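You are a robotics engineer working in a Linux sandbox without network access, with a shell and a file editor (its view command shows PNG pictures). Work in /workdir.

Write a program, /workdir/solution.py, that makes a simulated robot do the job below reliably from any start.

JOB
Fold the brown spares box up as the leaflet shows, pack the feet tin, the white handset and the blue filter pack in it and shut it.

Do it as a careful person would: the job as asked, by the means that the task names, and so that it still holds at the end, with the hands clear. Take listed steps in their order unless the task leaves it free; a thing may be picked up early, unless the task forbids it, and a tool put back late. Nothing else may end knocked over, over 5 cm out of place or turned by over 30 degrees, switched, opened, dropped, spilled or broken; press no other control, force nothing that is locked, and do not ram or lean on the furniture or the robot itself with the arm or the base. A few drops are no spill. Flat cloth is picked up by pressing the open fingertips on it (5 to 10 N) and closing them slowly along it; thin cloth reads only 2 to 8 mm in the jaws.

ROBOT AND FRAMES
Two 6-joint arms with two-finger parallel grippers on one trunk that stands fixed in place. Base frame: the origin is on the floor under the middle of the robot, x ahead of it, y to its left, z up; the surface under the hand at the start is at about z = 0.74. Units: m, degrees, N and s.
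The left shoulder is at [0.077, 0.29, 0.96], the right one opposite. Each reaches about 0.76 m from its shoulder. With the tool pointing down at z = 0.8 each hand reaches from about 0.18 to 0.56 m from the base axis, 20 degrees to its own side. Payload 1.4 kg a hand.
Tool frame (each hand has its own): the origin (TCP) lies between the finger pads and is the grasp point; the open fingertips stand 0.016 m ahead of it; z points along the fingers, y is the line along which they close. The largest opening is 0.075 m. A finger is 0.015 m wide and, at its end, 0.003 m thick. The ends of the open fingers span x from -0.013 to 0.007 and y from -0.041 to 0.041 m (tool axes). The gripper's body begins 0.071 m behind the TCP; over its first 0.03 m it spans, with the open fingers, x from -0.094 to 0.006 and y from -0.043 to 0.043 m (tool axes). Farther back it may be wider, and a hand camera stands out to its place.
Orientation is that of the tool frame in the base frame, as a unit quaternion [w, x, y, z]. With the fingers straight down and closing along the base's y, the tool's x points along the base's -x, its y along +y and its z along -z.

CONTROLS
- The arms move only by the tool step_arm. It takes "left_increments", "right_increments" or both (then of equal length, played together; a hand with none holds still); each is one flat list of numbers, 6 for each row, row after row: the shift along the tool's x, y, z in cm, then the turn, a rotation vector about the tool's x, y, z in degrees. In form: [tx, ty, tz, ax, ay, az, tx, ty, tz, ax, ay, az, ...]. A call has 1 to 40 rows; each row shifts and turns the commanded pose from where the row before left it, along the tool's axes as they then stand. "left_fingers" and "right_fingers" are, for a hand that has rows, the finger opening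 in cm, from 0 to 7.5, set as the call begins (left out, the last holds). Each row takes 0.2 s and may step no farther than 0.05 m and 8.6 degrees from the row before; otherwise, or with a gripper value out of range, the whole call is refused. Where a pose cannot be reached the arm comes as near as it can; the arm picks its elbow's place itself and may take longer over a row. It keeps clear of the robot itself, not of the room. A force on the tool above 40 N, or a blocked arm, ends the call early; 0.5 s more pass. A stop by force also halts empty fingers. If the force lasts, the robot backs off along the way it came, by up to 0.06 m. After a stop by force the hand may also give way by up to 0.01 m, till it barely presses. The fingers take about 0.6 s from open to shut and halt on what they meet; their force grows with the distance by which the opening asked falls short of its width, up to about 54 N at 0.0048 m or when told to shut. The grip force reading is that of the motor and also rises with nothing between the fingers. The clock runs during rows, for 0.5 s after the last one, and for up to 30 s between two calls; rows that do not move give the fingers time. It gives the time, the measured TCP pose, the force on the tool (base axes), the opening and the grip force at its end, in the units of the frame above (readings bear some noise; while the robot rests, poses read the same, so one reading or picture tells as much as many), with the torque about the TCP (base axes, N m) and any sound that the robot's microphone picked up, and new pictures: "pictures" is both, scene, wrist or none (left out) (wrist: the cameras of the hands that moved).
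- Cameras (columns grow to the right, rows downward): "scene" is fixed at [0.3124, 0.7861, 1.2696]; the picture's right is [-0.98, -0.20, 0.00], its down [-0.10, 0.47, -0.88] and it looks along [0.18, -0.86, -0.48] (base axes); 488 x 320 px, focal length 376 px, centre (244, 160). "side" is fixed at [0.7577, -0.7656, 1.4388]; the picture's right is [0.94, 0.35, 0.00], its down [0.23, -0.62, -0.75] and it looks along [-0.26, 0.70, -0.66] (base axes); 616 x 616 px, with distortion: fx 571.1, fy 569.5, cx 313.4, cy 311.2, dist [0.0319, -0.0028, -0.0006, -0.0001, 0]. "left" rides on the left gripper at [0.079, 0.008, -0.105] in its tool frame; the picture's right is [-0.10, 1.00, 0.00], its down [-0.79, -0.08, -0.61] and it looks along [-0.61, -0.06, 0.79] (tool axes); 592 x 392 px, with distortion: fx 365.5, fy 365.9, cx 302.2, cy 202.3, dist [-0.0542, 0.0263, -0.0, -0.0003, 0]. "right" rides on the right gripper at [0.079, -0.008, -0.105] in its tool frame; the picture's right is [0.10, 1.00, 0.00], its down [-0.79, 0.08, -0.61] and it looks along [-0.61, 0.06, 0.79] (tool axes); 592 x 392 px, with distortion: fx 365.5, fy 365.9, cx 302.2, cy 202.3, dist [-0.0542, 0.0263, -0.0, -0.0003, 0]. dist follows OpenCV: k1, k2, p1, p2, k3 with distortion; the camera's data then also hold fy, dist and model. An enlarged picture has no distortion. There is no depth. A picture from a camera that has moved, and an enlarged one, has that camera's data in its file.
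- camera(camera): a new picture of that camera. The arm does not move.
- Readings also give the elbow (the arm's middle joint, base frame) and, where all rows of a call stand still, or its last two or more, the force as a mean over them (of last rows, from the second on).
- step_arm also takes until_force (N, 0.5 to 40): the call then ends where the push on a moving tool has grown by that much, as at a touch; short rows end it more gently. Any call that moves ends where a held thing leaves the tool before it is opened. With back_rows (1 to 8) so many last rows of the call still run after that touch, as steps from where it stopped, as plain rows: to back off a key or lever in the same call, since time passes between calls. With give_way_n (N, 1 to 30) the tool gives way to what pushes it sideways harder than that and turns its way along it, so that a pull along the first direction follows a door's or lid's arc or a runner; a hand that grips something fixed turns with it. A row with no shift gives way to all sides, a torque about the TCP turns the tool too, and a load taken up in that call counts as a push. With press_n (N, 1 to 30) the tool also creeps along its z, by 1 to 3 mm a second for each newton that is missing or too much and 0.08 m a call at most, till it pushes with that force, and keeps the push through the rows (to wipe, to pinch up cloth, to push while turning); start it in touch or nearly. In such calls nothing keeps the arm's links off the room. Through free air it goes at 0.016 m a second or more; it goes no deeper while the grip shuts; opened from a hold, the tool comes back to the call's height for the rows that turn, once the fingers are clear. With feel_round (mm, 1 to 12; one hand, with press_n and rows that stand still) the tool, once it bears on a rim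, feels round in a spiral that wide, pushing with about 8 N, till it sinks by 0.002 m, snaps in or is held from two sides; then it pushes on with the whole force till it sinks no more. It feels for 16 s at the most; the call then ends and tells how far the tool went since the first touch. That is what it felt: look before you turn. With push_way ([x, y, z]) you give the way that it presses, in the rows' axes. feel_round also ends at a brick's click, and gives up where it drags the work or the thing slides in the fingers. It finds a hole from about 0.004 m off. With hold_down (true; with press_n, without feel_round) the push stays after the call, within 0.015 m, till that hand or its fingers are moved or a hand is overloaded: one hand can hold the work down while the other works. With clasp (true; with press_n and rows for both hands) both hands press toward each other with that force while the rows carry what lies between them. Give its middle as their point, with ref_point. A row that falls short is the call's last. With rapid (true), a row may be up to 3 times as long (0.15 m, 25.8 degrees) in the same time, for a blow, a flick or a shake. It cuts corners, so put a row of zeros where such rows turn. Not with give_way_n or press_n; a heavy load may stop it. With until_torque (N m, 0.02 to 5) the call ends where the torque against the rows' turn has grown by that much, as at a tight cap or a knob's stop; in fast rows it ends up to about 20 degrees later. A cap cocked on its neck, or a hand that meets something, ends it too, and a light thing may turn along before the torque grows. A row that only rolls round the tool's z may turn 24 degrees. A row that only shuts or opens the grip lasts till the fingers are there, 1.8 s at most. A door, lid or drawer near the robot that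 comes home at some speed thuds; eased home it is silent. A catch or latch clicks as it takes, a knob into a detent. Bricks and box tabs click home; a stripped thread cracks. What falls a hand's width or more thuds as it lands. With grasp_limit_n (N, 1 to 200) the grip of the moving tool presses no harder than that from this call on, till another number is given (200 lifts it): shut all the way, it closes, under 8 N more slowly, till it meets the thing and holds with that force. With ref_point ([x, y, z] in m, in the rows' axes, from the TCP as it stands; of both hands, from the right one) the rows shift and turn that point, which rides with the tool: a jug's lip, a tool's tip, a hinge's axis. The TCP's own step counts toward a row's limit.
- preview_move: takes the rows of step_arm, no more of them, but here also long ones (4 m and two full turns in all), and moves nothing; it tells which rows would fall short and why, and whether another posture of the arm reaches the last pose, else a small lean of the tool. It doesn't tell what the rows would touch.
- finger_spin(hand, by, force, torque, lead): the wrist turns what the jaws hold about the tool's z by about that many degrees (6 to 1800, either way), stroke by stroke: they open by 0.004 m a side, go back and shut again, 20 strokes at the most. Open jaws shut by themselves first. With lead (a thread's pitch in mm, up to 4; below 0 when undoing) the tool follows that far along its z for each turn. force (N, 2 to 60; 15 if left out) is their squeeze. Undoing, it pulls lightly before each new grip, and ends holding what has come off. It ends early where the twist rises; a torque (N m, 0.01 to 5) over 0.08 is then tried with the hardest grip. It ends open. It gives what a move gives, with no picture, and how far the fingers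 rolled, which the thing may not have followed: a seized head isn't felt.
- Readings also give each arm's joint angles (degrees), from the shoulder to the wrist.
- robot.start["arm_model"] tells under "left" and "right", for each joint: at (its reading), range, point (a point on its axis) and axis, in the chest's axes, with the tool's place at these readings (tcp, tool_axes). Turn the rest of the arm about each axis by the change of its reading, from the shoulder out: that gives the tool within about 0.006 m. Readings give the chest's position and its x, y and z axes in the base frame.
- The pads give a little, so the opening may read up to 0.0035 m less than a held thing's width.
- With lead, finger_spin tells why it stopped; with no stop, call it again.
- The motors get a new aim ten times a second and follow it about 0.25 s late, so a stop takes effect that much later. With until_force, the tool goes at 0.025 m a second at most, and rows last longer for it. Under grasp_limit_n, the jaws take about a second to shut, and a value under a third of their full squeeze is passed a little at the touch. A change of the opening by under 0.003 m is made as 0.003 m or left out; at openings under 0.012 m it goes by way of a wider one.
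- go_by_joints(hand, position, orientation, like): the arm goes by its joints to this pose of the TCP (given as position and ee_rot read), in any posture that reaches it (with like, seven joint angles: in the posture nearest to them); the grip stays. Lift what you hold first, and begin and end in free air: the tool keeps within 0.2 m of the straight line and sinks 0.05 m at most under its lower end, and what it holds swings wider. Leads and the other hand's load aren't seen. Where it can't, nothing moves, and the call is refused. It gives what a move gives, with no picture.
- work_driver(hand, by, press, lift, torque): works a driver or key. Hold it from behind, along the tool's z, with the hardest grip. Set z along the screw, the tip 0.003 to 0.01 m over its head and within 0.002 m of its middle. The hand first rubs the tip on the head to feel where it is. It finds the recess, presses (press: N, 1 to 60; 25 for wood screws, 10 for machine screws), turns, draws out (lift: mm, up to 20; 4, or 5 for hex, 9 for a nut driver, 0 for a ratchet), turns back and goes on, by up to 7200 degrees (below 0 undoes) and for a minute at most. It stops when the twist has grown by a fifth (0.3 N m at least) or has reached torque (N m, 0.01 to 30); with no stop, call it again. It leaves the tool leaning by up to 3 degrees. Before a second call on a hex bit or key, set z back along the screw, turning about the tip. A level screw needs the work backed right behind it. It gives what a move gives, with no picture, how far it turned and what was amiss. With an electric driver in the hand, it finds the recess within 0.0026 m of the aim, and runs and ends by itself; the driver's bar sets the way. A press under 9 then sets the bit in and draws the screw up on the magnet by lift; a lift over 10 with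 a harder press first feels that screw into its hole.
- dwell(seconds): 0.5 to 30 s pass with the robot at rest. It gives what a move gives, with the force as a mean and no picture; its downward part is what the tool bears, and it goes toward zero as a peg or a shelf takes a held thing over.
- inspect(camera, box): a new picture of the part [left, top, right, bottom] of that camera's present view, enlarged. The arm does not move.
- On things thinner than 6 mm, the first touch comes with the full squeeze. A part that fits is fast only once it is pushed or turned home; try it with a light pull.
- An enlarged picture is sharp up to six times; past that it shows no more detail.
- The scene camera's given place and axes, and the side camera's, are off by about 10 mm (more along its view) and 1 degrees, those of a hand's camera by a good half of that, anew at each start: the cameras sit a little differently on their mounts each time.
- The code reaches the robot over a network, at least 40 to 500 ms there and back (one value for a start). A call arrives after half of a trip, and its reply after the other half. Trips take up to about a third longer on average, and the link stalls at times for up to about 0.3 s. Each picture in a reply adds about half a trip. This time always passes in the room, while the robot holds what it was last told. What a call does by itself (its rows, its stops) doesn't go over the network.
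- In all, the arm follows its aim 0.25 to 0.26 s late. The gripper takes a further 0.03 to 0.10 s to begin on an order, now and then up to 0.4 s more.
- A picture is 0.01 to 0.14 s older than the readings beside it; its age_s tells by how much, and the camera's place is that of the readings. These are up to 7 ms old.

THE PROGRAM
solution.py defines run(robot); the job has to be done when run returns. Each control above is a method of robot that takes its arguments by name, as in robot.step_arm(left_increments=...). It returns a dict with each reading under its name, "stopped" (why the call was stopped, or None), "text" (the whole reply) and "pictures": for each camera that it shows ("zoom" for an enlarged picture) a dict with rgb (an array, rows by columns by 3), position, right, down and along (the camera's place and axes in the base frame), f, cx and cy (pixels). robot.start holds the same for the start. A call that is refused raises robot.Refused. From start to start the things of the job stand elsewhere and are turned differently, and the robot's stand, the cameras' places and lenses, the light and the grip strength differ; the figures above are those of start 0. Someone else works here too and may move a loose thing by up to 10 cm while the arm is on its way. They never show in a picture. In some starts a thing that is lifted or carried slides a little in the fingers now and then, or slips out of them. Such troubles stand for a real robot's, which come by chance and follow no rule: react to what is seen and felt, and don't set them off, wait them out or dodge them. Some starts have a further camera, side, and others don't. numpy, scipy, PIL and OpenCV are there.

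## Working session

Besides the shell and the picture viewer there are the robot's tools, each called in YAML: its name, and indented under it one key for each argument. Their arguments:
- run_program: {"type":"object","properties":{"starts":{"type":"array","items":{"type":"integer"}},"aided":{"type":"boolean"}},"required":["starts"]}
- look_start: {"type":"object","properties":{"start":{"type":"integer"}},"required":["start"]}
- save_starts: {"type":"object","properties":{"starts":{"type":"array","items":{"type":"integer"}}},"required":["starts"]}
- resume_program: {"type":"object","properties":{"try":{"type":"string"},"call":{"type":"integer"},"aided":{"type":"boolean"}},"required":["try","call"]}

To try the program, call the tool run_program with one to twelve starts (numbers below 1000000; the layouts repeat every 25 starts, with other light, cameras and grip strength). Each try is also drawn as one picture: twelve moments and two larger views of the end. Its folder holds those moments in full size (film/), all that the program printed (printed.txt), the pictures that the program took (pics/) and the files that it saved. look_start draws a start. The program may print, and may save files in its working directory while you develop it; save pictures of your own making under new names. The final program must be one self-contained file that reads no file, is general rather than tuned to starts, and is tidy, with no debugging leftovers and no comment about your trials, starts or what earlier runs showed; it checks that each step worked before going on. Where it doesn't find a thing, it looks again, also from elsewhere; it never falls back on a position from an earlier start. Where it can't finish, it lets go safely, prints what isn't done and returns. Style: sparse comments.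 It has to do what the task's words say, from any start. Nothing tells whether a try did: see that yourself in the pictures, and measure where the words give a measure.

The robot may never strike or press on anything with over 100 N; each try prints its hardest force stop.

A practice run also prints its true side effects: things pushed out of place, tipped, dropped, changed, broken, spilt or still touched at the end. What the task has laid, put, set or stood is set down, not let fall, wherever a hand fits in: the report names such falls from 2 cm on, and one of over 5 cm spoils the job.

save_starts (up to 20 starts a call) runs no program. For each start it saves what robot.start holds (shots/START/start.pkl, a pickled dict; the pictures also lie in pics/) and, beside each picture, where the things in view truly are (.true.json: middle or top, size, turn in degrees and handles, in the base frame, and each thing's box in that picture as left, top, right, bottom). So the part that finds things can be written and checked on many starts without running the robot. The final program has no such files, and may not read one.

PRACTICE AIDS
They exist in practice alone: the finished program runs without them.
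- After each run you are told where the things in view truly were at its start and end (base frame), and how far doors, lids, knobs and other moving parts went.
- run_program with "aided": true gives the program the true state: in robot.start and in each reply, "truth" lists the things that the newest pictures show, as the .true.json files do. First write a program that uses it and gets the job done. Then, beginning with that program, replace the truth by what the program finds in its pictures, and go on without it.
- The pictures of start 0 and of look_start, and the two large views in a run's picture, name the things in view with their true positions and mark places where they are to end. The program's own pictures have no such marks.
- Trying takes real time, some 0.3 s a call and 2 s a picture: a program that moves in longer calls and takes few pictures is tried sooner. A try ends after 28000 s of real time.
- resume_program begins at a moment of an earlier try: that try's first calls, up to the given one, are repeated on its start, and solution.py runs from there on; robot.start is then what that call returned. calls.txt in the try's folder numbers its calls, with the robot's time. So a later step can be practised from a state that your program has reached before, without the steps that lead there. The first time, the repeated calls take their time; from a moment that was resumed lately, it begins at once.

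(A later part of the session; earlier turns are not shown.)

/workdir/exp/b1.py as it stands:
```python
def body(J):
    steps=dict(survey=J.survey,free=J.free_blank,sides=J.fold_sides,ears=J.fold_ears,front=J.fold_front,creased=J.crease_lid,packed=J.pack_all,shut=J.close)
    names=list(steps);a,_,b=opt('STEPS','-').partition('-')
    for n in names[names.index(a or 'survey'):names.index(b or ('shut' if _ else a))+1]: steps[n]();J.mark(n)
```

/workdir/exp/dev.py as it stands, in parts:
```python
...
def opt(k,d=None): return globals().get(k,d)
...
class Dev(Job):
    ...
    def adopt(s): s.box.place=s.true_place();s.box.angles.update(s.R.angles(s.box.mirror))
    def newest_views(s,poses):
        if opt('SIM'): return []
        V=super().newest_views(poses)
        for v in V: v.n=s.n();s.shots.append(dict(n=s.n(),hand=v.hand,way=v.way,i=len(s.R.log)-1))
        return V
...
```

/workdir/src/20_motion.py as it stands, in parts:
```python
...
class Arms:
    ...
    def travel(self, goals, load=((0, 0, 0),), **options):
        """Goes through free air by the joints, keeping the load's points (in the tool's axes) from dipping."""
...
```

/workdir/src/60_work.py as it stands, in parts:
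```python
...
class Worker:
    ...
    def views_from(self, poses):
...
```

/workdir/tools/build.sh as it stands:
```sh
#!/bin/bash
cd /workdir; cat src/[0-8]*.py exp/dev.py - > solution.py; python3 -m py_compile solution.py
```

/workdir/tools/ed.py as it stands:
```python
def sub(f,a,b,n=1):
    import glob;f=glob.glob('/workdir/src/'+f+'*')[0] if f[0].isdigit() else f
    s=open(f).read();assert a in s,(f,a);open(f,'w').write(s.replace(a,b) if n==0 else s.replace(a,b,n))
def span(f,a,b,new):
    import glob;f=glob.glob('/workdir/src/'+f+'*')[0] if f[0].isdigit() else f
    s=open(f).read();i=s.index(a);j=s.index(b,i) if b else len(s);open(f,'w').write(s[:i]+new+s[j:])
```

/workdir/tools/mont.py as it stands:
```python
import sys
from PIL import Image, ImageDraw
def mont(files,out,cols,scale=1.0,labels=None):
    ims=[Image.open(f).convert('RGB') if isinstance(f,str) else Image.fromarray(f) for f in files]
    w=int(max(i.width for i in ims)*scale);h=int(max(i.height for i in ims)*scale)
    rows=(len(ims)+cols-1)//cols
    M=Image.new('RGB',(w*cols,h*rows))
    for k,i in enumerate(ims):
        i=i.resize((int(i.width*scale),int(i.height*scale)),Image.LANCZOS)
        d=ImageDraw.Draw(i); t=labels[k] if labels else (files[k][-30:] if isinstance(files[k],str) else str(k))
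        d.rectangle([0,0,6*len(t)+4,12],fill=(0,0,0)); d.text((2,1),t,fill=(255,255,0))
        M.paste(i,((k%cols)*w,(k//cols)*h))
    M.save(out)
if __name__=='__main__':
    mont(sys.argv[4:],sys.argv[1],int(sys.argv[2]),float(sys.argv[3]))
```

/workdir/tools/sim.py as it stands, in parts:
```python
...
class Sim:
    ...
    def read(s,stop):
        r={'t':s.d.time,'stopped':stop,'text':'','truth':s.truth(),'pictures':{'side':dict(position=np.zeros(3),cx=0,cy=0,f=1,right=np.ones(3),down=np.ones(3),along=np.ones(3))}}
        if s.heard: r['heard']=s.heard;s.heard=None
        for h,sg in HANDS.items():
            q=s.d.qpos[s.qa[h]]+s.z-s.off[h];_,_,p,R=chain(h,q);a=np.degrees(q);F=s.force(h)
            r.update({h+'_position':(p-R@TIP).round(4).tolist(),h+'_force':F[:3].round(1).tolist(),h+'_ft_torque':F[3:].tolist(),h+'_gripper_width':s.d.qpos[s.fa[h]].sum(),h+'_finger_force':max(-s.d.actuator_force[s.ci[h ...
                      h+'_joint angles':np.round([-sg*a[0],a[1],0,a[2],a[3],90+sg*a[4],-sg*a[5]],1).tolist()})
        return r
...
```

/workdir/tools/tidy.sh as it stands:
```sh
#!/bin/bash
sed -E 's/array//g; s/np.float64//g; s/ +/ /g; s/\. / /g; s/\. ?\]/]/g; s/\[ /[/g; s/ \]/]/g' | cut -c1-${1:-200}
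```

```bash
cd /workdir && export OMP_NUM_THREADS=1 && grep -c newest_views src/*.py; python3 - <<'EOF'
exec(open('/workdir/tools/ed.py').read())
if 'newest_views' not in open('exp/dev.py').read():
    sub('exp/dev.py','''    def views_from(s,poses):
        if opt('SIM'): s.arms.travel(poses,fingers=75,rest=2);return []
        V=super().views_from(poses)''','''    def newest_views(s,poses):
        if opt('SIM'): return []
        V=super().newest_views(poses)''')
EOF
(echo "LIMIT=70;VERBOSE=1"; cat exp/b1.py) | tools/build.sh; mkdir -p /tmp/d1 /tmp/d2; cat tools/dry.py | head -30
```

```text
src/10_kin.py:0
src/20_motion.py:0
src/30_plan.py:0
src/40_box.py:0
src/50_sight.py:0
src/55_table.py:0
src/60_work.py:2
src/65_move.py:1
src/70_fold.py:0
src/75_order.py:0
src/80_job.py:0
src/90_run.py:0
import sys,os,time,runpy
sys.path.insert(0,'/workdir/tools')
from sim import *
from mont import mont
os.makedirs('/tmp/dry',exist_ok=True);os.chdir('/tmp/dry')
S=eval('Sim(%s)'%(sys.argv[1] if len(sys.argv)>1 else ''));t=time.time()
runpy.run_path('/workdir/solution.py',dict(SIM=S))['run'](S)
if S.shots: mont(S.shots[-12:],'/workdir/view/m.png',min(4,len(S.shots)))
os.system("cat /tmp/dry/out.txt | /workdir/tools/tidy.sh");print('sim',round(S.d.time),'s in',round(time.time()-t))
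```

```bash
cd /workdir && export OMP_NUM_THREADS=1 && timeout 400 python3 tools/dry.py "box=(.40,.10,-180),mu=(.8,.5,1)" >/dev/null; grep -v "plan pinch\|plan slide\|plan sweep" /tmp/dry/out.txt | cut -c1-190 | tail -60
```

```text
159 setting > at=392,101,-88.5 sF=87 eFf=-2 eFb=-1   
  plan push_side hold_x=-0.00075 180 hold_lean_x=0.27 0 65 hold_y=188 left 90 y=-20 lean=-16 pitch=1 room=25
175 setting > at=392,101,-88.6 sN=86 eNf=-1   
== sides 192 0min
192 turning > sN=77 eNb=101   
206 turning > sF=80 eFb=89   
   STOP [('sweep_ear', 1598)] +221 force limit
turning an ear in: force limit
220 turning > eFf=-1   
230 turning > sN=74 eNf=102   
244 turning > eNb=100 sF=75 eFf=92   
== ears 258 1min
258 lifting > at=392,104,-88.6 ridge=4 inner=2 eFb=88   
273 lifting > at=392,108,-88.7 ridge=8   
289 lifting > at=392,111,-88.9 front=-1 ridge=6 inner=11 sN=75 sF=76   
307 lifting > at=391,115,-89.0 front=0 ridge=8   
  plan push_side hold_x=0 180 hold_lean_x=0 0 65 hold_y=185 left 90 y=-20 lean=-15 pitch=0 room=37
322 setting > sN=86   
  plan push_side hold_x=-0.24 180 hold_lean_x=0.18 0 65 hold_y=187 left -90 y=-20 lean=-8 pitch=0.98 room=25
336 setting > sF=88   
  plan crease_ridge hold_x=11 hold_heading=151 hold_lean_x=-13 hold_lean_y=-20 0 hold_y=19 left room=19
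350 crease_ridge > front=36 ridge=52 inner=13 sF=87 eFf=91   
  plan roll_front hold_x=-23 hold_heading=162 hold_lean_x=-11 hold_lean_y=-24 0 hold_y=23 left room=24
   heard click, click
376 roll_front > at=391,115,-88.9 front=90 ridge=91 inner=90 sN=89 eNf=90 sF=89 eFf=90   
  plan spread_sides hold_x=-0.72 hold_heading=165 hold_lean_x=-0.16 hold_lean_y=-4 0 hold_y=186 left 90 y=-0.39 lean_x=0.37 lean_y=0.6 room=25
411 spread_sides > at=391,115,-88.7 ridge=90   
== front 424 1min
424 folding > at=392,115,-88.7 eNb=99 wF=13   
439 folding > at=392,116,-88.9 wF=28 eFb=87   
454 folding > at=390,117,-89.6 wF=69   
472 folding > at=389,117,-89.7 wF=94   
490 folding > at=388,117,-90.0 flap=1 wN=14   
505 folding > at=387,118,-90.1 wN=30   
520 folding > at=387,118,-90.0 wN=66   
538 folding > wN=93   
556 folding > at=387,116,-90.0 flap=13 wF=93   
571 folding > at=387,114,-90.0 flap=29 wN=92   
== creased 586 2min
571 folding >    
  plan carry left lean=-0.012 tilt=0.018 spin=-4 turn=84 along=0 0 room=30
590 fetch >   tin=418,139,-110 
  plan carry left lean=-40 tilt=6 0 0 along=4 180 room=-14
  plan draw_in heading=45 lean=38 rise=0.51 room=25
606 fetch >   hand=523,258,-139 
  plan carry left lean=3 tilt=5 0 0 along=-0.0037 180 room=28
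615 fetch >   hand=386,67,-180 
  plan carry right lean=40 tilt=6 0 180 along=-5 0 room=-7
  plan draw_in heading=-72 lean=40 rise=0.5 room=25
632 fetch >   pack=521,-408,-66 
  plan carry right lean=17 tilt=4 0 180 along=-0.13 0 room=26
640 fetch >   pack=341,143,91 
== packed 656 2min
656 raise_back_wall >    
  plan raise_lid hold_x=-27 hold_heading=183 hold_lean_x=0.057 hold_lean_y=-1 0 hold_y=-29 right x=5 top=80 last=7 lean_x=-21 room=25
656 raise_back_wall > at=391,119,-93.1 back=29 lid=-1 flap=62 eNb=97 eFb=88  hand=386,77,175 
  plan shut_lid hold_x=-21 hold_heading=180 hold_lean_x=0.0084 hold_lean_y=42 0 hold_y=-26 right x=-0.2 lean=-20 lean_x=-0.6 room=25
675 shut_lid > at=391,119,-93.0 front=89 back=87 lid=92 flap=85 eNb=90 eFb=89   
== shut 703 2min
end 11:24 11:26 703 cpu 120 at=391,119,-93.0 front=89 ridge=90 inner=90 back=87 lid=92 flap=85 sN=89 wN=92 eNf=90 eNb=90 sF=89 wF=93 eFf=90 eFb=89
```

```bash
cd /workdir && (echo "LIMIT=88"; cat exp/b1.py) | tools/build.sh && rm -rf old/src_061 && cp -r src old/src_061
```

```text
(no output)
```

run_program:
  starts: [26,29,30,31,32,33,34,39,42,43,46,49]
  aided: true

```text
start 26: the program ran to its end; ended at 1678 s after 742 calls; force stops 1, the hardest at 40 N; side effects: none; picture: runs/061_start26/film.png
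truly, at the start (base frame, m): brown spares box middle [0.443, 0.077, 0.741], turned 173.0 degrees; feet tin middle [0.393, 0.348, 0.752], turned 29.0 degrees; brown spares box inside top [0.442, 0.075, 0.743], turned 173.0 degrees; white handset middle [0.449, 0.454, 0.748], turned 94.0 degrees; blue filter pack middle [0.602, -0.309, 0.75], turned -2.0 degrees; brown spares box right back ear middle [0.321, -0.018, 0.741], turned to 0.0 degrees (shut 90.0, open 0.0); brown spares box right lid wing middle [0.318, -0.126, 0.741], turned to 0.0 degrees (shut 90.0, open 0.0); brown spares box right side middle [0.334, 0.09, 0.741], turned to 0.0 degrees (shut 90.0, open 0.0); brown spares box right front ear middle [0.348, 0.201, 0.741], turned to -0.0 degrees (shut 90.0, open 0.0); brown spares box back wall middle [0.43, -0.031, 0.741], turned to -0.0 degrees (shut 90.0, open 0.0); brown spares box inner wall middle [0.462, 0.237, 0.741], turned to 0.0 degrees (shut 90.0, open 0.0); brown spares box wall top middle [0.459, 0.211, 0.741], turned to 0.0 degrees (shut 90.0, open 0.0); brown spares box lid middle [0.417, -0.135, 0.741], turned to -0.0 degrees (shut 90.0, open 0.0); brown spares box front wall middle [0.456, 0.186, 0.741], turned to -0.0 degrees (shut 90.0, open 0.0); brown spares box lid flap middle [0.405, -0.233, 0.741], turned to 0.0 degrees (shut 90.0, open 0.0); brown spares box left front ear middle [0.564, 0.175, 0.741], turned to -0.0 degrees (shut 90.0, open 0.0)
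truly, at the end (base frame, m): brown spares box middle [0.417, 0.129, 0.741], turned 178.0 degrees; feet tin middle [0.443, 0.149, 0.755], turned 40.0 degrees; brown spares box inside top [0.417, 0.127, 0.743], turned 178.0 degrees; white handset middle [0.411, 0.077, 0.751], turned 88.0 degrees; blue filter pack middle [0.374, 0.153, 0.753], turned -180.0 degrees; brown spares box wall top middle [0.419, 0.213, 0.787], turned to 81.5 degrees (shut 90.0, open 0.0); brown spares box right front ear middle [0.361, 0.214, 0.764], turned to 89.6 degrees (shut 90.0, open 0.0); brown spares box front wall middle [0.42, 0.216, 0.764], turned to 89.4 degrees (shut 90.0, open 0.0); brown spares box inner wall middle [0.419, 0.209, 0.765], turned to 97.5 degrees (shut 90.0, open 0.0); brown spares box lid flap middle [0.419, 0.204, 0.768], turned to 86.5 degrees (shut 90.0, open 0.0); brown spares box left front ear middle [0.478, 0.211, 0.764], turned to 89.6 degrees (shut 90.0, open 0.0); folded orange t-shirt middle [0.433, -0.408, 0.771], turned -89.0 degrees; brown spares box lid middle [0.416, 0.122, 0.786], turned to 92.9 degrees (shut 90.0, open 0.0); brown spares box right lid wing middle [0.334, 0.128, 0.769], turned to 87.5 degrees (shut 90.0, open 0.0); folded orange t-shirt middle [0.431, -0.405, 0.75], turned -91.0 degrees; brown spares box right side middle [0.33, 0.132, 0.764], turned to 89.1 degrees (shut 90.0, open 0.0)
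truly, parts that move: brown spares box right back ear turns from 90 (shut) to 0 (open) degrees: 0 at the start, -64 to 172 on the way, 89.4 at the end; brown spares box right lid wing turns from 90 (shut) to 0 (open) degrees: 0 at the start, 0 to 161.9 on the way, 87.5 at the end; brown spares box right side turns from 90 (shut) to 0 (open) degrees: 0 at the start, 0 to 159.7 on the way, 89.1 at the end; brown spares box right front ear turns from 90 (shut) to 0 (open) degrees: -0 at the start, -63.7 to 172 on the way, 89.6 at the end; brown spares box back wall turns from 90 (shut) to 0 (open) degrees: -0 at the start, -0.1 to 90.6 on the way, 87.2 at the end; brown spares box inner wall turns from 90 (shut) to 0 (open) degrees: 0 at the start, -0.1 to 110.1 on the way, 97.5 at the end; brown spares box wall top turns from 90 (shut) to 0 (open) degrees: 0 at the start, 0 to 97.6 on the way, 81.5 at the end; brown spares box lid turns from 90 (shut) to 0 (open) degrees: -0 at the start, -0.3 to 92.9 on the way, 92.9 at the end

start 29: the program ran to its end; ended at 1782 s after 768 calls; force stops 0; side effects: none; picture: runs/061_start29/film.png
truly, at the start (base frame, m): brown spares box middle [0.376, 0.128, 0.741], turned -176.0 degrees; feet tin middle [0.429, 0.456, 0.752], turned 81.0 degrees; brown spares box inside top [0.376, 0.126, 0.743], turned -176.0 degrees; white handset middle [0.567, 0.338, 0.748], turned -6.0 degrees; blue filter pack middle [0.561, -0.25, 0.75], turned -161.0 degrees; brown spares box right back ear middle [0.275, 0.012, 0.741], turned to 0.0 degrees (shut 90.0, open 0.0); brown spares box wall top middle [0.367, 0.263, 0.741], turned to 0.0 degrees (shut 90.0, open 0.0); brown spares box front wall middle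 [0.369, 0.237, 0.741], turned to -0.0 degrees (shut 90.0, open 0.0); brown spares box right front ear middle [0.26, 0.232, 0.741], turned to -0.0 degrees (shut 90.0, open 0.0); brown spares box inner wall middle [0.365, 0.288, 0.741], turned to 0.0 degrees (shut 90.0, open 0.0); brown spares box right lid wing middle [0.292, -0.094, 0.741], turned to 0.0 degrees (shut 90.0, open 0.0); brown spares box right side middle [0.267, 0.121, 0.741], turned to 0.0 degrees (shut 90.0, open 0.0); brown spares box back wall middle [0.383, 0.019, 0.741], turned to -0.0 degrees (shut 90.0, open 0.0); brown spares box lid middle [0.39, -0.085, 0.741], turned to -0.0 degrees (shut 90.0, open 0.0); brown spares box left front ear middle [0.477, 0.247, 0.741], turned to -0.0 degrees (shut 90.0, open 0.0); brown spares box left side middle [0.485, 0.135, 0.741], turned to 0.0 degrees (shut 90.0, open 0.0)
truly, at the end (base frame, m): brown spares box middle [0.403, 0.065, 0.741], turned -180.0 degrees; feet tin middle [0.428, 0.102, 0.755], turned -103.0 degrees; brown spares box inside top [0.403, 0.064, 0.743], turned -180.0 degrees; white handset middle [0.39, 0.024, 0.751], turned -89.0 degrees; blue filter pack middle [0.356, 0.097, 0.753], turned 1.0 degrees; brown spares box wall top middle [0.403, 0.149, 0.787], turned to 88.7 degrees (shut 90.0, open 0.0); folded orange t-shirt middle [0.383, -0.408, 0.771], turned -89.0 degrees; brown spares box right front ear middle [0.344, 0.149, 0.764], turned to 89.6 degrees (shut 90.0, open 0.0); brown spares box front wall middle [0.403, 0.152, 0.764], turned to 89.3 degrees (shut 90.0, open 0.0); brown spares box lid flap middle [0.403, 0.141, 0.769], turned to 86.8 degrees (shut 90.0, open 0.0); brown spares box inner wall middle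 [0.403, 0.145, 0.765], turned to 90.4 degrees (shut 90.0, open 0.0); folded orange t-shirt middle [0.381, -0.405, 0.75], turned -91.0 degrees; brown spares box left front ear middle [0.461, 0.149, 0.764], turned to 89.6 degrees (shut 90.0, open 0.0); brown spares box lid middle [0.403, 0.058, 0.787], turned to 92.6 degrees (shut 90.0, open 0.0); brown spares box right lid wing middle [0.32, 0.061, 0.77], turned to 87.5 degrees (shut 90.0, open 0.0); brown spares box right side middle [0.316, 0.065, 0.764], turned to 89.1 degrees (shut 90.0, open 0.0)
truly, parts that move: brown spares box right back ear turns from 90 (shut) to 0 (open) degrees: 0 at the start, -31.7 to 172 on the way, 89.3 at the end; brown spares box wall top turns from 90 (shut) to 0 (open) degrees: 0 at the start, 0 to 98.1 on the way, 88.7 at the end; brown spares box front wall turns from 90 (shut) to 0 (open) degrees: -0 at the start, -0.3 to 90.6 on the way, 89.3 at the end; brown spares box right front ear turns from 90 (shut) to 0 (open) degrees: -0 at the start, -31.4 to 172 on the way, 89.6 at the end; brown spares box inner wall turns from 90 (shut) to 0 (open) degrees: 0 at the start, 0 to 107.8 on the way, 90.4 at the end; brown spares box right lid wing turns from 90 (shut) to 0 (open) degrees: 0 at the start, 0 to 154.9 on the way, 87.5 at the end; brown spares box right side turns from 90 (shut) to 0 (open) degrees: 0 at the start, 0 to 149.9 on the way, 89.1 at the end; brown spares box back wall turns from 90 (shut) to 0 (open) degrees: -0 at the start, -0.1 to 90.6 on the way, 87.1 at the end

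start 30: the program ran to its end; ended at 1179 s after 457 calls; force stops 0; side effects: none; picture: runs/061_start30/film.png
truly, at the start (base frame, m): brown spares box middle [0.375, -0.078, 0.741], turned -9.0 degrees; feet tin middle [0.53, 0.306, 0.752], turned -3.0 degrees; brown spares box inside top [0.376, -0.076, 0.743], turned -9.0 degrees; white handset middle [0.319, 0.347, 0.748], turned -96.0 degrees; blue filter pack middle [0.645, -0.396, 0.75], turned 90.0 degrees; brown spares box left lid wing middle [0.313, 0.152, 0.741], turned to 0.0 degrees (shut 90.0, open 0.0); brown spares box left front ear middle [0.249, -0.17, 0.741], turned to -0.0 degrees (shut 90.0, open 0.0); brown spares box front wall middle [0.357, -0.185, 0.741], turned to -0.0 degrees (shut 90.0, open 0.0); brown spares box left side middle [0.268, -0.06, 0.741], turned to 0.0 degrees (shut 90.0, open 0.0); brown spares box left back ear middle [0.286, 0.047, 0.741], turned to 0.0 degrees (shut 90.0, open 0.0); brown spares box wall top middle [0.353, -0.211, 0.741], turned to 0.0 degrees (shut 90.0, open 0.0); brown spares box lid middle [0.41, 0.133, 0.741], turned to -0.0 degrees (shut 90.0, open 0.0); brown spares box inner wall middle [0.349, -0.236, 0.741], turned to 0.0 degrees (shut 90.0, open 0.0); brown spares box lid flap middle [0.427, 0.231, 0.741], turned to 0.0 degrees (shut 90.0, open 0.0); brown spares box back wall middle [0.393, 0.03, 0.741], turned to -0.0 degrees (shut 90.0, open 0.0); brown spares box right front ear middle [0.464, -0.206, 0.741], turned to -0.0 degrees (shut 90.0, open 0.0)
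truly, at the end (base frame, m): brown spares box middle [0.38, -0.138, 0.742], turned -1.0 degrees; feet tin middle [0.53, 0.306, 0.752], turned -3.0 degrees; brown spares box inside top [0.38, -0.136, 0.743], turned -1.0 degrees; white handset middle [0.319, 0.347, 0.748], turned -96.0 degrees; blue filter pack middle [0.645, -0.396, 0.75], turned 90.0 degrees; folded orange t-shirt middle [0.383, -0.415, 0.771], turned -93.0 degrees; brown spares box inner wall middle [0.377, -0.297, 0.749], turned to 11.6 degrees (shut 90.0, open 0.0); brown spares box lid flap middle [0.386, 0.175, 0.742], turned to 0.0 degrees (shut 90.0, open 0.0); folded orange t-shirt middle [0.381, -0.452, 0.75], turned -91.0 degrees; brown spares box wall top middle [0.377, -0.273, 0.742], turned to 5.6 degrees (shut 90.0, open 0.0); brown spares box left front ear middle [0.318, -0.219, 0.766], turned to 91.9 degrees (shut 90.0, open 0.0); brown spares box front wall middle [0.378, -0.247, 0.742], turned to 0.0 degrees (shut 90.0, open 0.0); brown spares box lid middle [0.384, 0.075, 0.742], turned to -0.0 degrees (shut 90.0, open 0.0); brown spares box left lid wing middle [0.285, 0.08, 0.742], turned to 0.1 degrees (shut 90.0, open 0.0); brown spares box right front ear middle [0.436, -0.222, 0.764], turned to 90.9 degrees (shut 90.0, open 0.0); brown spares box right lid wing middle [0.483, 0.076, 0.742], turned to 0.1 degrees (shut 90.0, open 0.0)
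truly, parts that move: brown spares box left lid wing turns from 90 (shut) to 0 (open) degrees: 0 at the start, 0 to 0.1 on the way, 0.1 at the end; brown spares box left front ear turns from 90 (shut) to 0 (open) degrees: -0 at the start, -22.4 to 172 on the way, 91.9 at the end; brown spares box front wall turns from 90 (shut) to 0 (open) degrees: -0 at the start, -0.7 to 0.1 on the way, 0 at the end; brown spares box left side turns from 90 (shut) to 0 (open) degrees: 0 at the start, 0 to 146.9 on the way, 85 at the end; brown spares box left back ear turns from 90 (shut) to 0 (open) degrees: 0 at the start, -22.7 to 172 on the way, 90.4 at the end; brown spares box wall top turns from 90 (shut) to 0 (open) degrees: 0 at the start, 0 to 21.6 on the way, 5.6 at the end; brown spares box lid turns from 90 (shut) to 0 (open) degrees: -0 at the start, -0.1 to 0.1 on the way, -0 at the end; brown spares box inner wall turns from 90 (shut) to 0 (open) degrees: 0 at the start, -1.3 to 36.6 on the way, 11.6 at the end

start 31: the program ran to its end; ended at 1635 s after 725 calls; force stops 0; side effects: none; picture: runs/061_start31/film.png
truly, at the start (base frame, m): brown spares box middle [0.431, 0.081, 0.741], turned -167.0 degrees; feet tin middle [0.407, 0.351, 0.752], turned 27.0 degrees; brown spares box inside top [0.432, 0.079, 0.743], turned -167.0 degrees; white handset middle [0.618, 0.263, 0.748], turned -150.0 degrees; blue filter pack middle [0.748, -0.3, 0.75], turned 41.0 degrees; brown spares box right back ear middle [0.349, -0.049, 0.741], turned to 0.0 degrees (shut 90.0, open 0.0); brown spares box right lid wing middle [0.381, -0.151, 0.741], turned to 0.0 degrees (shut 90.0, open 0.0); brown spares box right side middle [0.325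, 0.057, 0.741], turned to 0.0 degrees (shut 90.0, open 0.0); brown spares box back wall middle [0.455, -0.026, 0.741], turned to -0.0 degrees (shut 90.0, open 0.0); brown spares box lid middle [0.478, -0.127, 0.741], turned to -0.0 degrees (shut 90.0, open 0.0); brown spares box right front ear middle [0.301, 0.167, 0.741], turned to -0.0 degrees (shut 90.0, open 0.0); brown spares box front wall middle [0.408, 0.188, 0.741], turned to -0.0 degrees (shut 90.0, open 0.0); brown spares box wall top middle [0.402, 0.213, 0.741], turned to 0.0 degrees (shut 90.0, open 0.0); brown spares box lid flap middle [0.499, -0.224, 0.741], turned to 0.0 degrees (shut 90.0, open 0.0); brown spares box inner wall middle [0.397, 0.238, 0.741], turned to 0.0 degrees (shut 90.0, open 0.0); brown spares box left back ear middle [0.561, -0.001, 0.741], turned to 0.0 degrees (shut 90.0, open 0.0)
truly, at the end (base frame, m): brown spares box middle [0.414, 0.105, 0.741], turned 180.0 degrees; feet tin middle [0.442, 0.129, 0.755], turned -148.0 degrees; brown spares box inside top [0.414, 0.103, 0.743], turned 180.0 degrees; white handset middle [0.407, 0.06, 0.751], turned -90.0 degrees; blue filter pack middle [0.366, 0.134, 0.753], turned -179.0 degrees; brown spares box wall top middle [0.414, 0.188, 0.787], turned to 88.0 degrees (shut 90.0, open 0.0); brown spares box right front ear middle [0.356, 0.189, 0.764], turned to 89.6 degrees (shut 90.0, open 0.0); brown spares box front wall middle [0.414, 0.192, 0.764], turned to 89.3 degrees (shut 90.0, open 0.0); brown spares box lid flap middle [0.414, 0.18, 0.769], turned to 86.9 degrees (shut 90.0, open 0.0); brown spares box inner wall middle [0.414, 0.185, 0.765], turned to 91.1 degrees (shut 90.0, open 0.0); brown spares box left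 front ear middle [0.473, 0.188, 0.764], turned to 89.6 degrees (shut 90.0, open 0.0); brown spares box lid middle [0.414, 0.098, 0.787], turned to 92.5 degrees (shut 90.0, open 0.0); brown spares box right lid wing middle [0.331, 0.101, 0.77], turned to 87.5 degrees (shut 90.0, open 0.0); brown spares box right side middle [0.327, 0.105, 0.764], turned to 89.1 degrees (shut 90.0, open 0.0); folded orange t-shirt middle [0.433, -0.458, 0.771], turned -89.0 degrees; folded orange t-shirt middle [0.431, -0.455, 0.75], turned -91.0 degrees
truly, parts that move: brown spares box right back ear turns from 90 (shut) to 0 (open) degrees: 0 at the start, -29.2 to 172 on the way, 89.3 at the end; brown spares box right lid wing turns from 90 (shut) to 0 (open) degrees: 0 at the start, 0 to 161.2 on the way, 87.5 at the end; brown spares box right side turns from 90 (shut) to 0 (open) degrees: 0 at the start, 0 to 149.3 on the way, 89.1 at the end; brown spares box back wall turns from 90 (shut) to 0 (open) degrees: -0 at the start, -0.1 to 90.6 on the way, 87.1 at the end; brown spares box lid turns from 90 (shut) to 0 (open) degrees: -0 at the start, -0.4 to 92.5 on the way, 92.5 at the end; brown spares box right front ear turns from 90 (shut) to 0 (open) degrees: -0 at the start, -29 to 172 on the way, 89.6 at the end; brown spares box front wall turns from 90 (shut) to 0 (open) degrees: -0 at the start, -1.2 to 90.6 on the way, 89.3 at the end; brown spares box wall top turns from 90 (shut) to 0 (open) degrees: 0 at the start, 0 to 97.4 on the way, 88 at the end

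start 32: the program ran to its end; ended at 2385 s after 941 calls; force stops 1, the hardest at 40 N; side effects: none; picture: runs/061_start32/film.png
truly, at the start (base frame, m): brown spares box middle [0.382, 0.06, 0.741], turned 174.0 degrees; feet tin middle [0.56, 0.257, 0.752], turned 84.0 degrees; brown spares box inside top [0.382, 0.058, 0.743], turned 174.0 degrees; white handset middle [0.553, 0.37, 0.748], turned 144.0 degrees; blue filter pack middle [0.742, -0.308, 0.75], turned 169.0 degrees; brown spares box right back ear middle [0.263, -0.038, 0.741], turned to 0.0 degrees (shut 90.0, open 0.0); brown spares box right lid wing middle [0.262, -0.146, 0.741], turned to 0.0 degrees (shut 90.0, open 0.0); brown spares box back wall middle [0.371, -0.049, 0.741], turned to -0.0 degrees (shut 90.0, open 0.0); brown spares box lid middle [0.361, -0.152, 0.741], turned to -0.0 degrees (shut 90.0, open 0.0); brown spares box right side middle [0.273, 0.07, 0.741], turned to 0.0 degrees (shut 90.0, open 0.0); brown spares box left back ear middle [0.479, -0.059, 0.741], turned to 0.0 degrees (shut 90.0, open 0.0); brown spares box lid flap middle [0.351, -0.251, 0.741], turned to 0.0 degrees (shut 90.0, open 0.0); brown spares box left lid wing middle [0.459, -0.165, 0.741], turned to 0.0 degrees (shut 90.0, open 0.0); brown spares box left side middle [0.49, 0.049, 0.741], turned to 0.0 degrees (shut 90.0, open 0.0); brown spares box right front ear middle [0.284, 0.182, 0.741], turned to -0.0 degrees (shut 90.0, open 0.0); brown spares box front wall middle [0.392, 0.169, 0.741], turned to -0.0 degrees (shut 90.0, open 0.0)
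truly, at the end (base frame, m): brown spares box middle [0.404, 0.191, 0.741], turned -180.0 degrees; feet tin middle [0.439, 0.216, 0.755], turned -78.0 degrees; brown spares box inside top [0.404, 0.189, 0.743], turned -180.0 degrees; white handset middle [0.4, 0.145, 0.751], turned 90.0 degrees; blue filter pack middle [0.356, 0.209, 0.753], turned -179.0 degrees; brown spares box wall top middle [0.404, 0.275, 0.787], turned to 88.3 degrees (shut 90.0, open 0.0); brown spares box right front ear middle [0.345, 0.274, 0.764], turned to 89.6 degrees (shut 90.0, open 0.0); brown spares box front wall middle [0.403, 0.278, 0.764], turned to 89.3 degrees (shut 90.0, open 0.0); brown spares box inner wall middle [0.404, 0.271, 0.765], turned to 90.8 degrees (shut 90.0, open 0.0); brown spares box right side middle [0.317, 0.191, 0.764], turned to 89.1 degrees (shut 90.0, open 0.0); brown spares box left front ear middle [0.462, 0.275, 0.764], turned to 89.6 degrees (shut 90.0, open 0.0); brown spares box lid flap middle [0.405, 0.088, 0.954], turned to -6.3 degrees (shut 90.0, open 0.0); brown spares box right lid wing middle [0.321, 0.098, 0.856], turned to 85.0 degrees (shut 90.0, open 0.0); folded orange t-shirt middle [0.383, -0.408, 0.771], turned -89.0 degrees; brown spares box lid middle [0.405, 0.081, 0.855], turned to 49.7 degrees (shut 90.0, open 0.0); brown spares box left side middle [0.491, 0.192, 0.764], turned to 89.1 degrees (shut 90.0, open 0.0)
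truly, parts that move: brown spares box right back ear turns from 90 (shut) to 0 (open) degrees: 0 at the start, -36 to 171.3 on the way, 90.7 at the end; brown spares box right lid wing turns from 90 (shut) to 0 (open) degrees: 0 at the start, 0 to 157.2 on the way, 85 at the end; brown spares box back wall turns from 90 (shut) to 0 (open) degrees: -0 at the start, -0.2 to 90.6 on the way, 45.6 at the end; brown spares box lid turns from 90 (shut) to 0 (open) degrees: -0 at the start, -0.6 to 91.7 on the way, 49.7 at the end; brown spares box right side turns from 90 (shut) to 0 (open) degrees: 0 at the start, 0 to 151.2 on the way, 89.1 at the end; brown spares box left back ear turns from 90 (shut) to 0 (open) degrees: 0 at the start, -27.8 to 167.7 on the way, 89.2 at the end; brown spares box lid flap turns from 90 (shut) to 0 (open) degrees: 0 at the start, -26.9 to 111.2 on the way, -6.3 at the end; brown spares box left lid wing turns from 90 (shut) to 0 (open) degrees: 0 at the start, 0 to 161.2 on the way, 80.9 at the end

start 33: the program ran to its end; ended at 1753 s after 824 calls; force stops 0; side effects: none; picture: runs/061_start33/film.png
truly, at the start (base frame, m): brown spares box middle [0.526, 0.09, 0.741], turned -174.0 degrees; feet tin middle [0.414, 0.321, 0.752], turned 152.0 degrees; brown spares box inside top [0.526, 0.088, 0.743], turned -174.0 degrees; white handset middle [0.571, 0.379, 0.748], turned -115.0 degrees; blue filter pack middle [0.682, -0.334, 0.75], turned -129.0 degrees; brown spares box right front ear middle [0.405, 0.189, 0.741], turned to -0.0 degrees (shut 90.0, open 0.0); brown spares box right back ear middle [0.429, -0.03, 0.741], turned to 0.0 degrees (shut 90.0, open 0.0); brown spares box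 inner wall middle [0.508, 0.249, 0.741], turned to 0.0 degrees (shut 90.0, open 0.0); brown spares box right side middle [0.417, 0.078, 0.741], turned to 0.0 degrees (shut 90.0, open 0.0); brown spares box right lid wing middle [0.451, -0.136, 0.741], turned to 0.0 degrees (shut 90.0, open 0.0); brown spares box wall top middle [0.511, 0.224, 0.741], turned to 0.0 degrees (shut 90.0, open 0.0); brown spares box front wall middle [0.513, 0.198, 0.741], turned to -0.0 degrees (shut 90.0, open 0.0); brown spares box back wall middle [0.538, -0.019, 0.741], turned to -0.0 degrees (shut 90.0, open 0.0); brown spares box lid middle [0.549, -0.122, 0.741], turned to -0.0 degrees (shut 90.0, open 0.0); brown spares box left front ear middle [0.622, 0.213, 0.741], turned to -0.0 degrees (shut 90.0, open 0.0); brown spares box lid flap middle [0.56, -0.221, 0.741], turned to 0.0 degrees (shut 90.0, open 0.0)
truly, at the end (base frame, m): brown spares box middle [0.414, 0.114, 0.741], turned 175.0 degrees; feet tin middle [0.445, 0.14, 0.755], turned -73.0 degrees; white handset middle [0.408, 0.072, 0.751], turned -95.0 degrees; blue filter pack middle [0.372, 0.15, 0.753], turned -3.0 degrees; brown spares box wall top middle [0.421, 0.197, 0.787], turned to 85.6 degrees (shut 90.0, open 0.0); brown spares box right front ear middle [0.363, 0.202, 0.764], turned to 89.6 degrees (shut 90.0, open 0.0); brown spares box front wall middle [0.421, 0.2, 0.764], turned to 89.3 degrees (shut 90.0, open 0.0); brown spares box lid flap middle [0.42, 0.188, 0.769], turned to 86.9 degrees (shut 90.0, open 0.0); brown spares box inner wall middle [0.421, 0.193, 0.765], turned to 93.5 degrees (shut 90.0, open 0.0); brown spares box left front ear middle [0.479, 0.191, 0.764], turned to 89.6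 degrees (shut 90.0, open 0.0); brown spares box lid middle [0.413, 0.106, 0.787], turned to 92.5 degrees (shut 90.0, open 0.0); brown spares box right lid wing middle [0.331, 0.117, 0.77], turned to 87.5 degrees (shut 90.0, open 0.0); folded orange t-shirt middle [0.483, -0.408, 0.771], turned -89.0 degrees; brown spares box right side middle [0.327, 0.121, 0.764], turned to 89.1 degrees (shut 90.0, open 0.0); folded orange t-shirt middle [0.481, -0.405, 0.75], turned -91.0 degrees; brown spares box left lid wing middle [0.496, 0.102, 0.77], turned to 87.4 degrees (shut 90.0, open 0.0)
truly, parts that move: brown spares box right front ear turns from 90 (shut) to 0 (open) degrees: -0 at the start, -31.2 to 172 on the way, 89.6 at the end; brown spares box right back ear turns from 90 (shut) to 0 (open) degrees: 0 at the start, -31.6 to 172 on the way, 89.4 at the end; brown spares box inner wall turns from 90 (shut) to 0 (open) degrees: 0 at the start, -0.1 to 108.4 on the way, 93.5 at the end; brown spares box right side turns from 90 (shut) to 0 (open) degrees: 0 at the start, 0 to 149.9 on the way, 89.1 at the end; brown spares box right lid wing turns from 90 (shut) to 0 (open) degrees: 0 at the start, 0 to 160.4 on the way, 87.5 at the end; brown spares box wall top turns from 90 (shut) to 0 (open) degrees: 0 at the start, 0 to 98 on the way, 85.6 at the end; brown spares box front wall turns from 90 (shut) to 0 (open) degrees: -0 at the start, -0.1 to 90.5 on the way, 89.3 at the end; brown spares box back wall turns from 90 (shut) to 0 (open) degrees: -0 at the start, -0.1 to 90.7 on the way, 87.1 at the end

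start 34: the program ran to its end; ended at 1784 s after 754 calls; force stops 2, the hardest at 40 N; side effects: none; picture: runs/061_start34/film.png
truly, at the start (base frame, m): brown spares box middle [0.468, 0.132, 0.741], turned -169.0 degrees; feet tin middle [0.587, 0.355, 0.752], turned 19.0 degrees; brown spares box inside top [0.468, 0.13, 0.743], turned -169.0 degrees; white handset middle [0.657, 0.123, 0.748], turned -179.0 degrees; blue filter pack middle [0.747, -0.378, 0.75], turned 108.0 degrees; brown spares box right lid wing middle [0.411, -0.099, 0.741], turned to 0.0 degrees (shut 90.0, open 0.0); brown spares box right back ear middle [0.381, 0.005, 0.741], turned to 0.0 degrees (shut 90.0, open 0.0); brown spares box right front ear middle [0.34, 0.221, 0.741], turned to -0.0 degrees (shut 90.0, open 0.0); brown spares box lid middle [0.508, -0.078, 0.741], turned to -0.0 degrees (shut 90.0, open 0.0); brown spares box right side middle [0.361, 0.111, 0.741], turned to 0.0 degrees (shut 90.0, open 0.0); brown spares box lid flap middle [0.527, -0.175, 0.741], turned to 0.0 degrees (shut 90.0, open 0.0); brown spares box back wall middle [0.488, 0.025, 0.741], turned to -0.0 degrees (shut 90.0, open 0.0); brown spares box front wall middle [0.447, 0.239, 0.741], turned to -0.0 degrees (shut 90.0, open 0.0); brown spares box wall top middle [0.442, 0.265, 0.741], turned to 0.0 degrees (shut 90.0, open 0.0); brown spares box inner wall middle [0.438, 0.29, 0.741], turned to 0.0 degrees (shut 90.0, open 0.0); brown spares box left lid wing middle [0.606, -0.062, 0.741], turned to 0.0 degrees (shut 90.0, open 0.0)
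truly, at the end (base frame, m): brown spares box middle [0.414, 0.111, 0.741], turned -179.0 degrees; feet tin middle [0.441, 0.134, 0.755], turned -26.0 degrees; brown spares box inside top [0.414, 0.109, 0.743], turned -179.0 degrees; white handset middle [0.419, 0.067, 0.751], turned 91.0 degrees; blue filter pack middle [0.37, 0.136, 0.753], turned -178.0 degrees; brown spares box wall top middle [0.413, 0.194, 0.787], turned to 81.1 degrees (shut 90.0, open 0.0); brown spares box right front ear middle [0.354, 0.193, 0.764], turned to 89.6 degrees (shut 90.0, open 0.0); brown spares box front wall middle [0.413, 0.197, 0.764], turned to 89.4 degrees (shut 90.0, open 0.0); brown spares box lid flap middle [0.413, 0.186, 0.77], turned to 87.2 degrees (shut 90.0, open 0.0); brown spares box inner wall middle [0.413, 0.19, 0.765], turned to 97.9 degrees (shut 90.0, open 0.0); brown spares box left front ear middle [0.471, 0.195, 0.764], turned to 89.6 degrees (shut 90.0, open 0.0); folded orange t-shirt middle [0.483, -0.408, 0.771], turned -89.0 degrees; brown spares box lid middle [0.414, 0.103, 0.787], turned to 92.2 degrees (shut 90.0, open 0.0); folded orange t-shirt middle [0.481, -0.405, 0.75], turned -91.0 degrees; brown spares box right lid wing middle [0.332, 0.105, 0.77], turned to 88.5 degrees (shut 90.0, open 0.0); brown spares box right side middle [0.327, 0.109, 0.764], turned to 89.0 degrees (shut 90.0, open 0.0)
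truly, parts that move: brown spares box right lid wing turns from 90 (shut) to 0 (open) degrees: 0 at the start, 0 to 158.2 on the way, 88.5 at the end; brown spares box right back ear turns from 90 (shut) to 0 (open) degrees: 0 at the start, -48.6 to 172 on the way, 89.4 at the end; brown spares box right front ear turns from 90 (shut) to 0 (open) degrees: -0 at the start, -48.2 to 172 on the way, 89.6 at the end; brown spares box lid turns from 90 (shut) to 0 (open) degrees: -0 at the start, -0.4 to 92.2 on the way, 92.2 at the end; brown spares box right side turns from 90 (shut) to 0 (open) degrees: 0 at the start, 0 to 154.8 on the way, 89 at the end; brown spares box lid flap turns from 90 (shut) to 0 (open) degrees: 0 at the start, 0 to 112.9 on the way, 87.2 at the end; brown spares box back wall turns from 90 (shut) to 0 (open) degrees: -0 at the start, -0.1 to 90.6 on the way, 87.1 at the end; brown spares box front wall turns from 90 (shut) to 0 (open) degrees: -0 at the start, -0.1 to 90.6 on the way, 89.4 at the end

start 39: the program ran to its end; ended at 1494 s after 672 calls; force stops 0; side effects: none; picture: runs/061_start39/film.png
truly, at the start (base frame, m): brown spares box middle [0.417, 0.161, 0.741], turned 177.0 degrees; feet tin middle [0.351, 0.437, 0.752], turned -13.0 degrees; brown spares box inside top [0.417, 0.159, 0.743], turned 177.0 degrees; white handset middle [0.591, 0.382, 0.748], turned -72.0 degrees; blue filter pack middle [0.663, -0.333, 0.75], turned 74.0 degrees; brown spares box right lid wing middle [0.305, -0.049, 0.741], turned to 0.0 degrees (shut 90.0, open 0.0); brown spares box right front ear middle [0.315, 0.279, 0.741], turned to -0.0 degrees (shut 90.0, open 0.0); brown spares box right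 back ear middle [0.302, 0.059, 0.741], turned to 0.0 degrees (shut 90.0, open 0.0); brown spares box right side middle [0.308, 0.168, 0.741], turned to 0.0 degrees (shut 90.0, open 0.0); brown spares box lid middle [0.404, -0.052, 0.741], turned to -0.0 degrees (shut 90.0, open 0.0); brown spares box front wall middle [0.423, 0.27, 0.741], turned to -0.0 degrees (shut 90.0, open 0.0); brown spares box wall top middle [0.425, 0.296, 0.741], turned to 0.0 degrees (shut 90.0, open 0.0); brown spares box inner wall middle [0.427, 0.321, 0.741], turned to 0.0 degrees (shut 90.0, open 0.0); brown spares box back wall middle [0.41, 0.052, 0.741], turned to -0.0 degrees (shut 90.0, open 0.0); brown spares box lid flap middle [0.398, -0.151, 0.741], turned to 0.0 degrees (shut 90.0, open 0.0); brown spares box left lid wing middle [0.503, -0.061, 0.741], turned to 0.0 degrees (shut 90.0, open 0.0)
truly, at the end (base frame, m): brown spares box middle [0.417, 0.088, 0.741], turned -177.0 degrees; feet tin middle [0.442, 0.109, 0.755], turned -131.0 degrees; brown spares box inside top [0.417, 0.087, 0.743], turned -177.0 degrees; white handset middle [0.415, 0.041, 0.751], turned -88.0 degrees; brown spares box wall top middle [0.413, 0.172, 0.787], turned to 85.1 degrees (shut 90.0, open 0.0); brown spares box front wall middle [0.413, 0.175, 0.764], turned to 89.4 degrees (shut 90.0, open 0.0); brown spares box right front ear middle [0.355, 0.169, 0.764], turned to 89.6 degrees (shut 90.0, open 0.0); brown spares box lid flap middle [0.414, 0.164, 0.77], turned to 87.0 degrees (shut 90.0, open 0.0); brown spares box inner wall middle [0.413, 0.168, 0.765], turned to 94.0 degrees (shut 90.0, open 0.0); folded orange t-shirt middle [0.433, -0.408, 0.771], turned -89.0 degrees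; brown spares box left front ear middle [0.471, 0.175, 0.764], turned to 89.6 degrees (shut 90.0, open 0.0); folded orange t-shirt middle [0.431, -0.405, 0.75], turned -91.0 degrees; brown spares box lid middle [0.418, 0.081, 0.787], turned to 92.4 degrees (shut 90.0, open 0.0); brown spares box right lid wing middle [0.335, 0.08, 0.77], turned to 87.9 degrees (shut 90.0, open 0.0); brown spares box right side middle [0.33, 0.084, 0.764], turned to 89.1 degrees (shut 90.0, open 0.0); brown spares box right back ear middle [0.36, 0.002, 0.764], turned to 89.4 degrees (shut 90.0, open 0.0)
truly, parts that move: brown spares box right lid wing turns from 90 (shut) to 0 (open) degrees: 0 at the start, 0 to 162.3 on the way, 87.9 at the end; brown spares box right front ear turns from 90 (shut) to 0 (open) degrees: -0 at the start, -42.4 to 172 on the way, 89.6 at the end; brown spares box right back ear turns from 90 (shut) to 0 (open) degrees: 0 at the start, -42.9 to 172 on the way, 89.4 at the end; brown spares box right side turns from 90 (shut) to 0 (open) degrees: 0 at the start, 0 to 153.1 on the way, 89.1 at the end; brown spares box lid turns from 90 (shut) to 0 (open) degrees: -0 at the start, -0.5 to 92.4 on the way, 92.4 at the end; brown spares box front wall turns from 90 (shut) to 0 (open) degrees: -0 at the start, -0.1 to 90.6 on the way, 89.4 at the end; brown spares box wall top turns from 90 (shut) to 0 (open) degrees: 0 at the start, 0 to 96.9 on the way, 85.1 at the end; brown spares box inner wall turns from 90 (shut) to 0 (open) degrees: 0 at the start, -0.1 to 109.8 on the way, 94 at the end

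start 42: the program ran to its end; ended at 2252 s after 938 calls; force stops 0; side effects: none; picture: runs/061_start42/film.png
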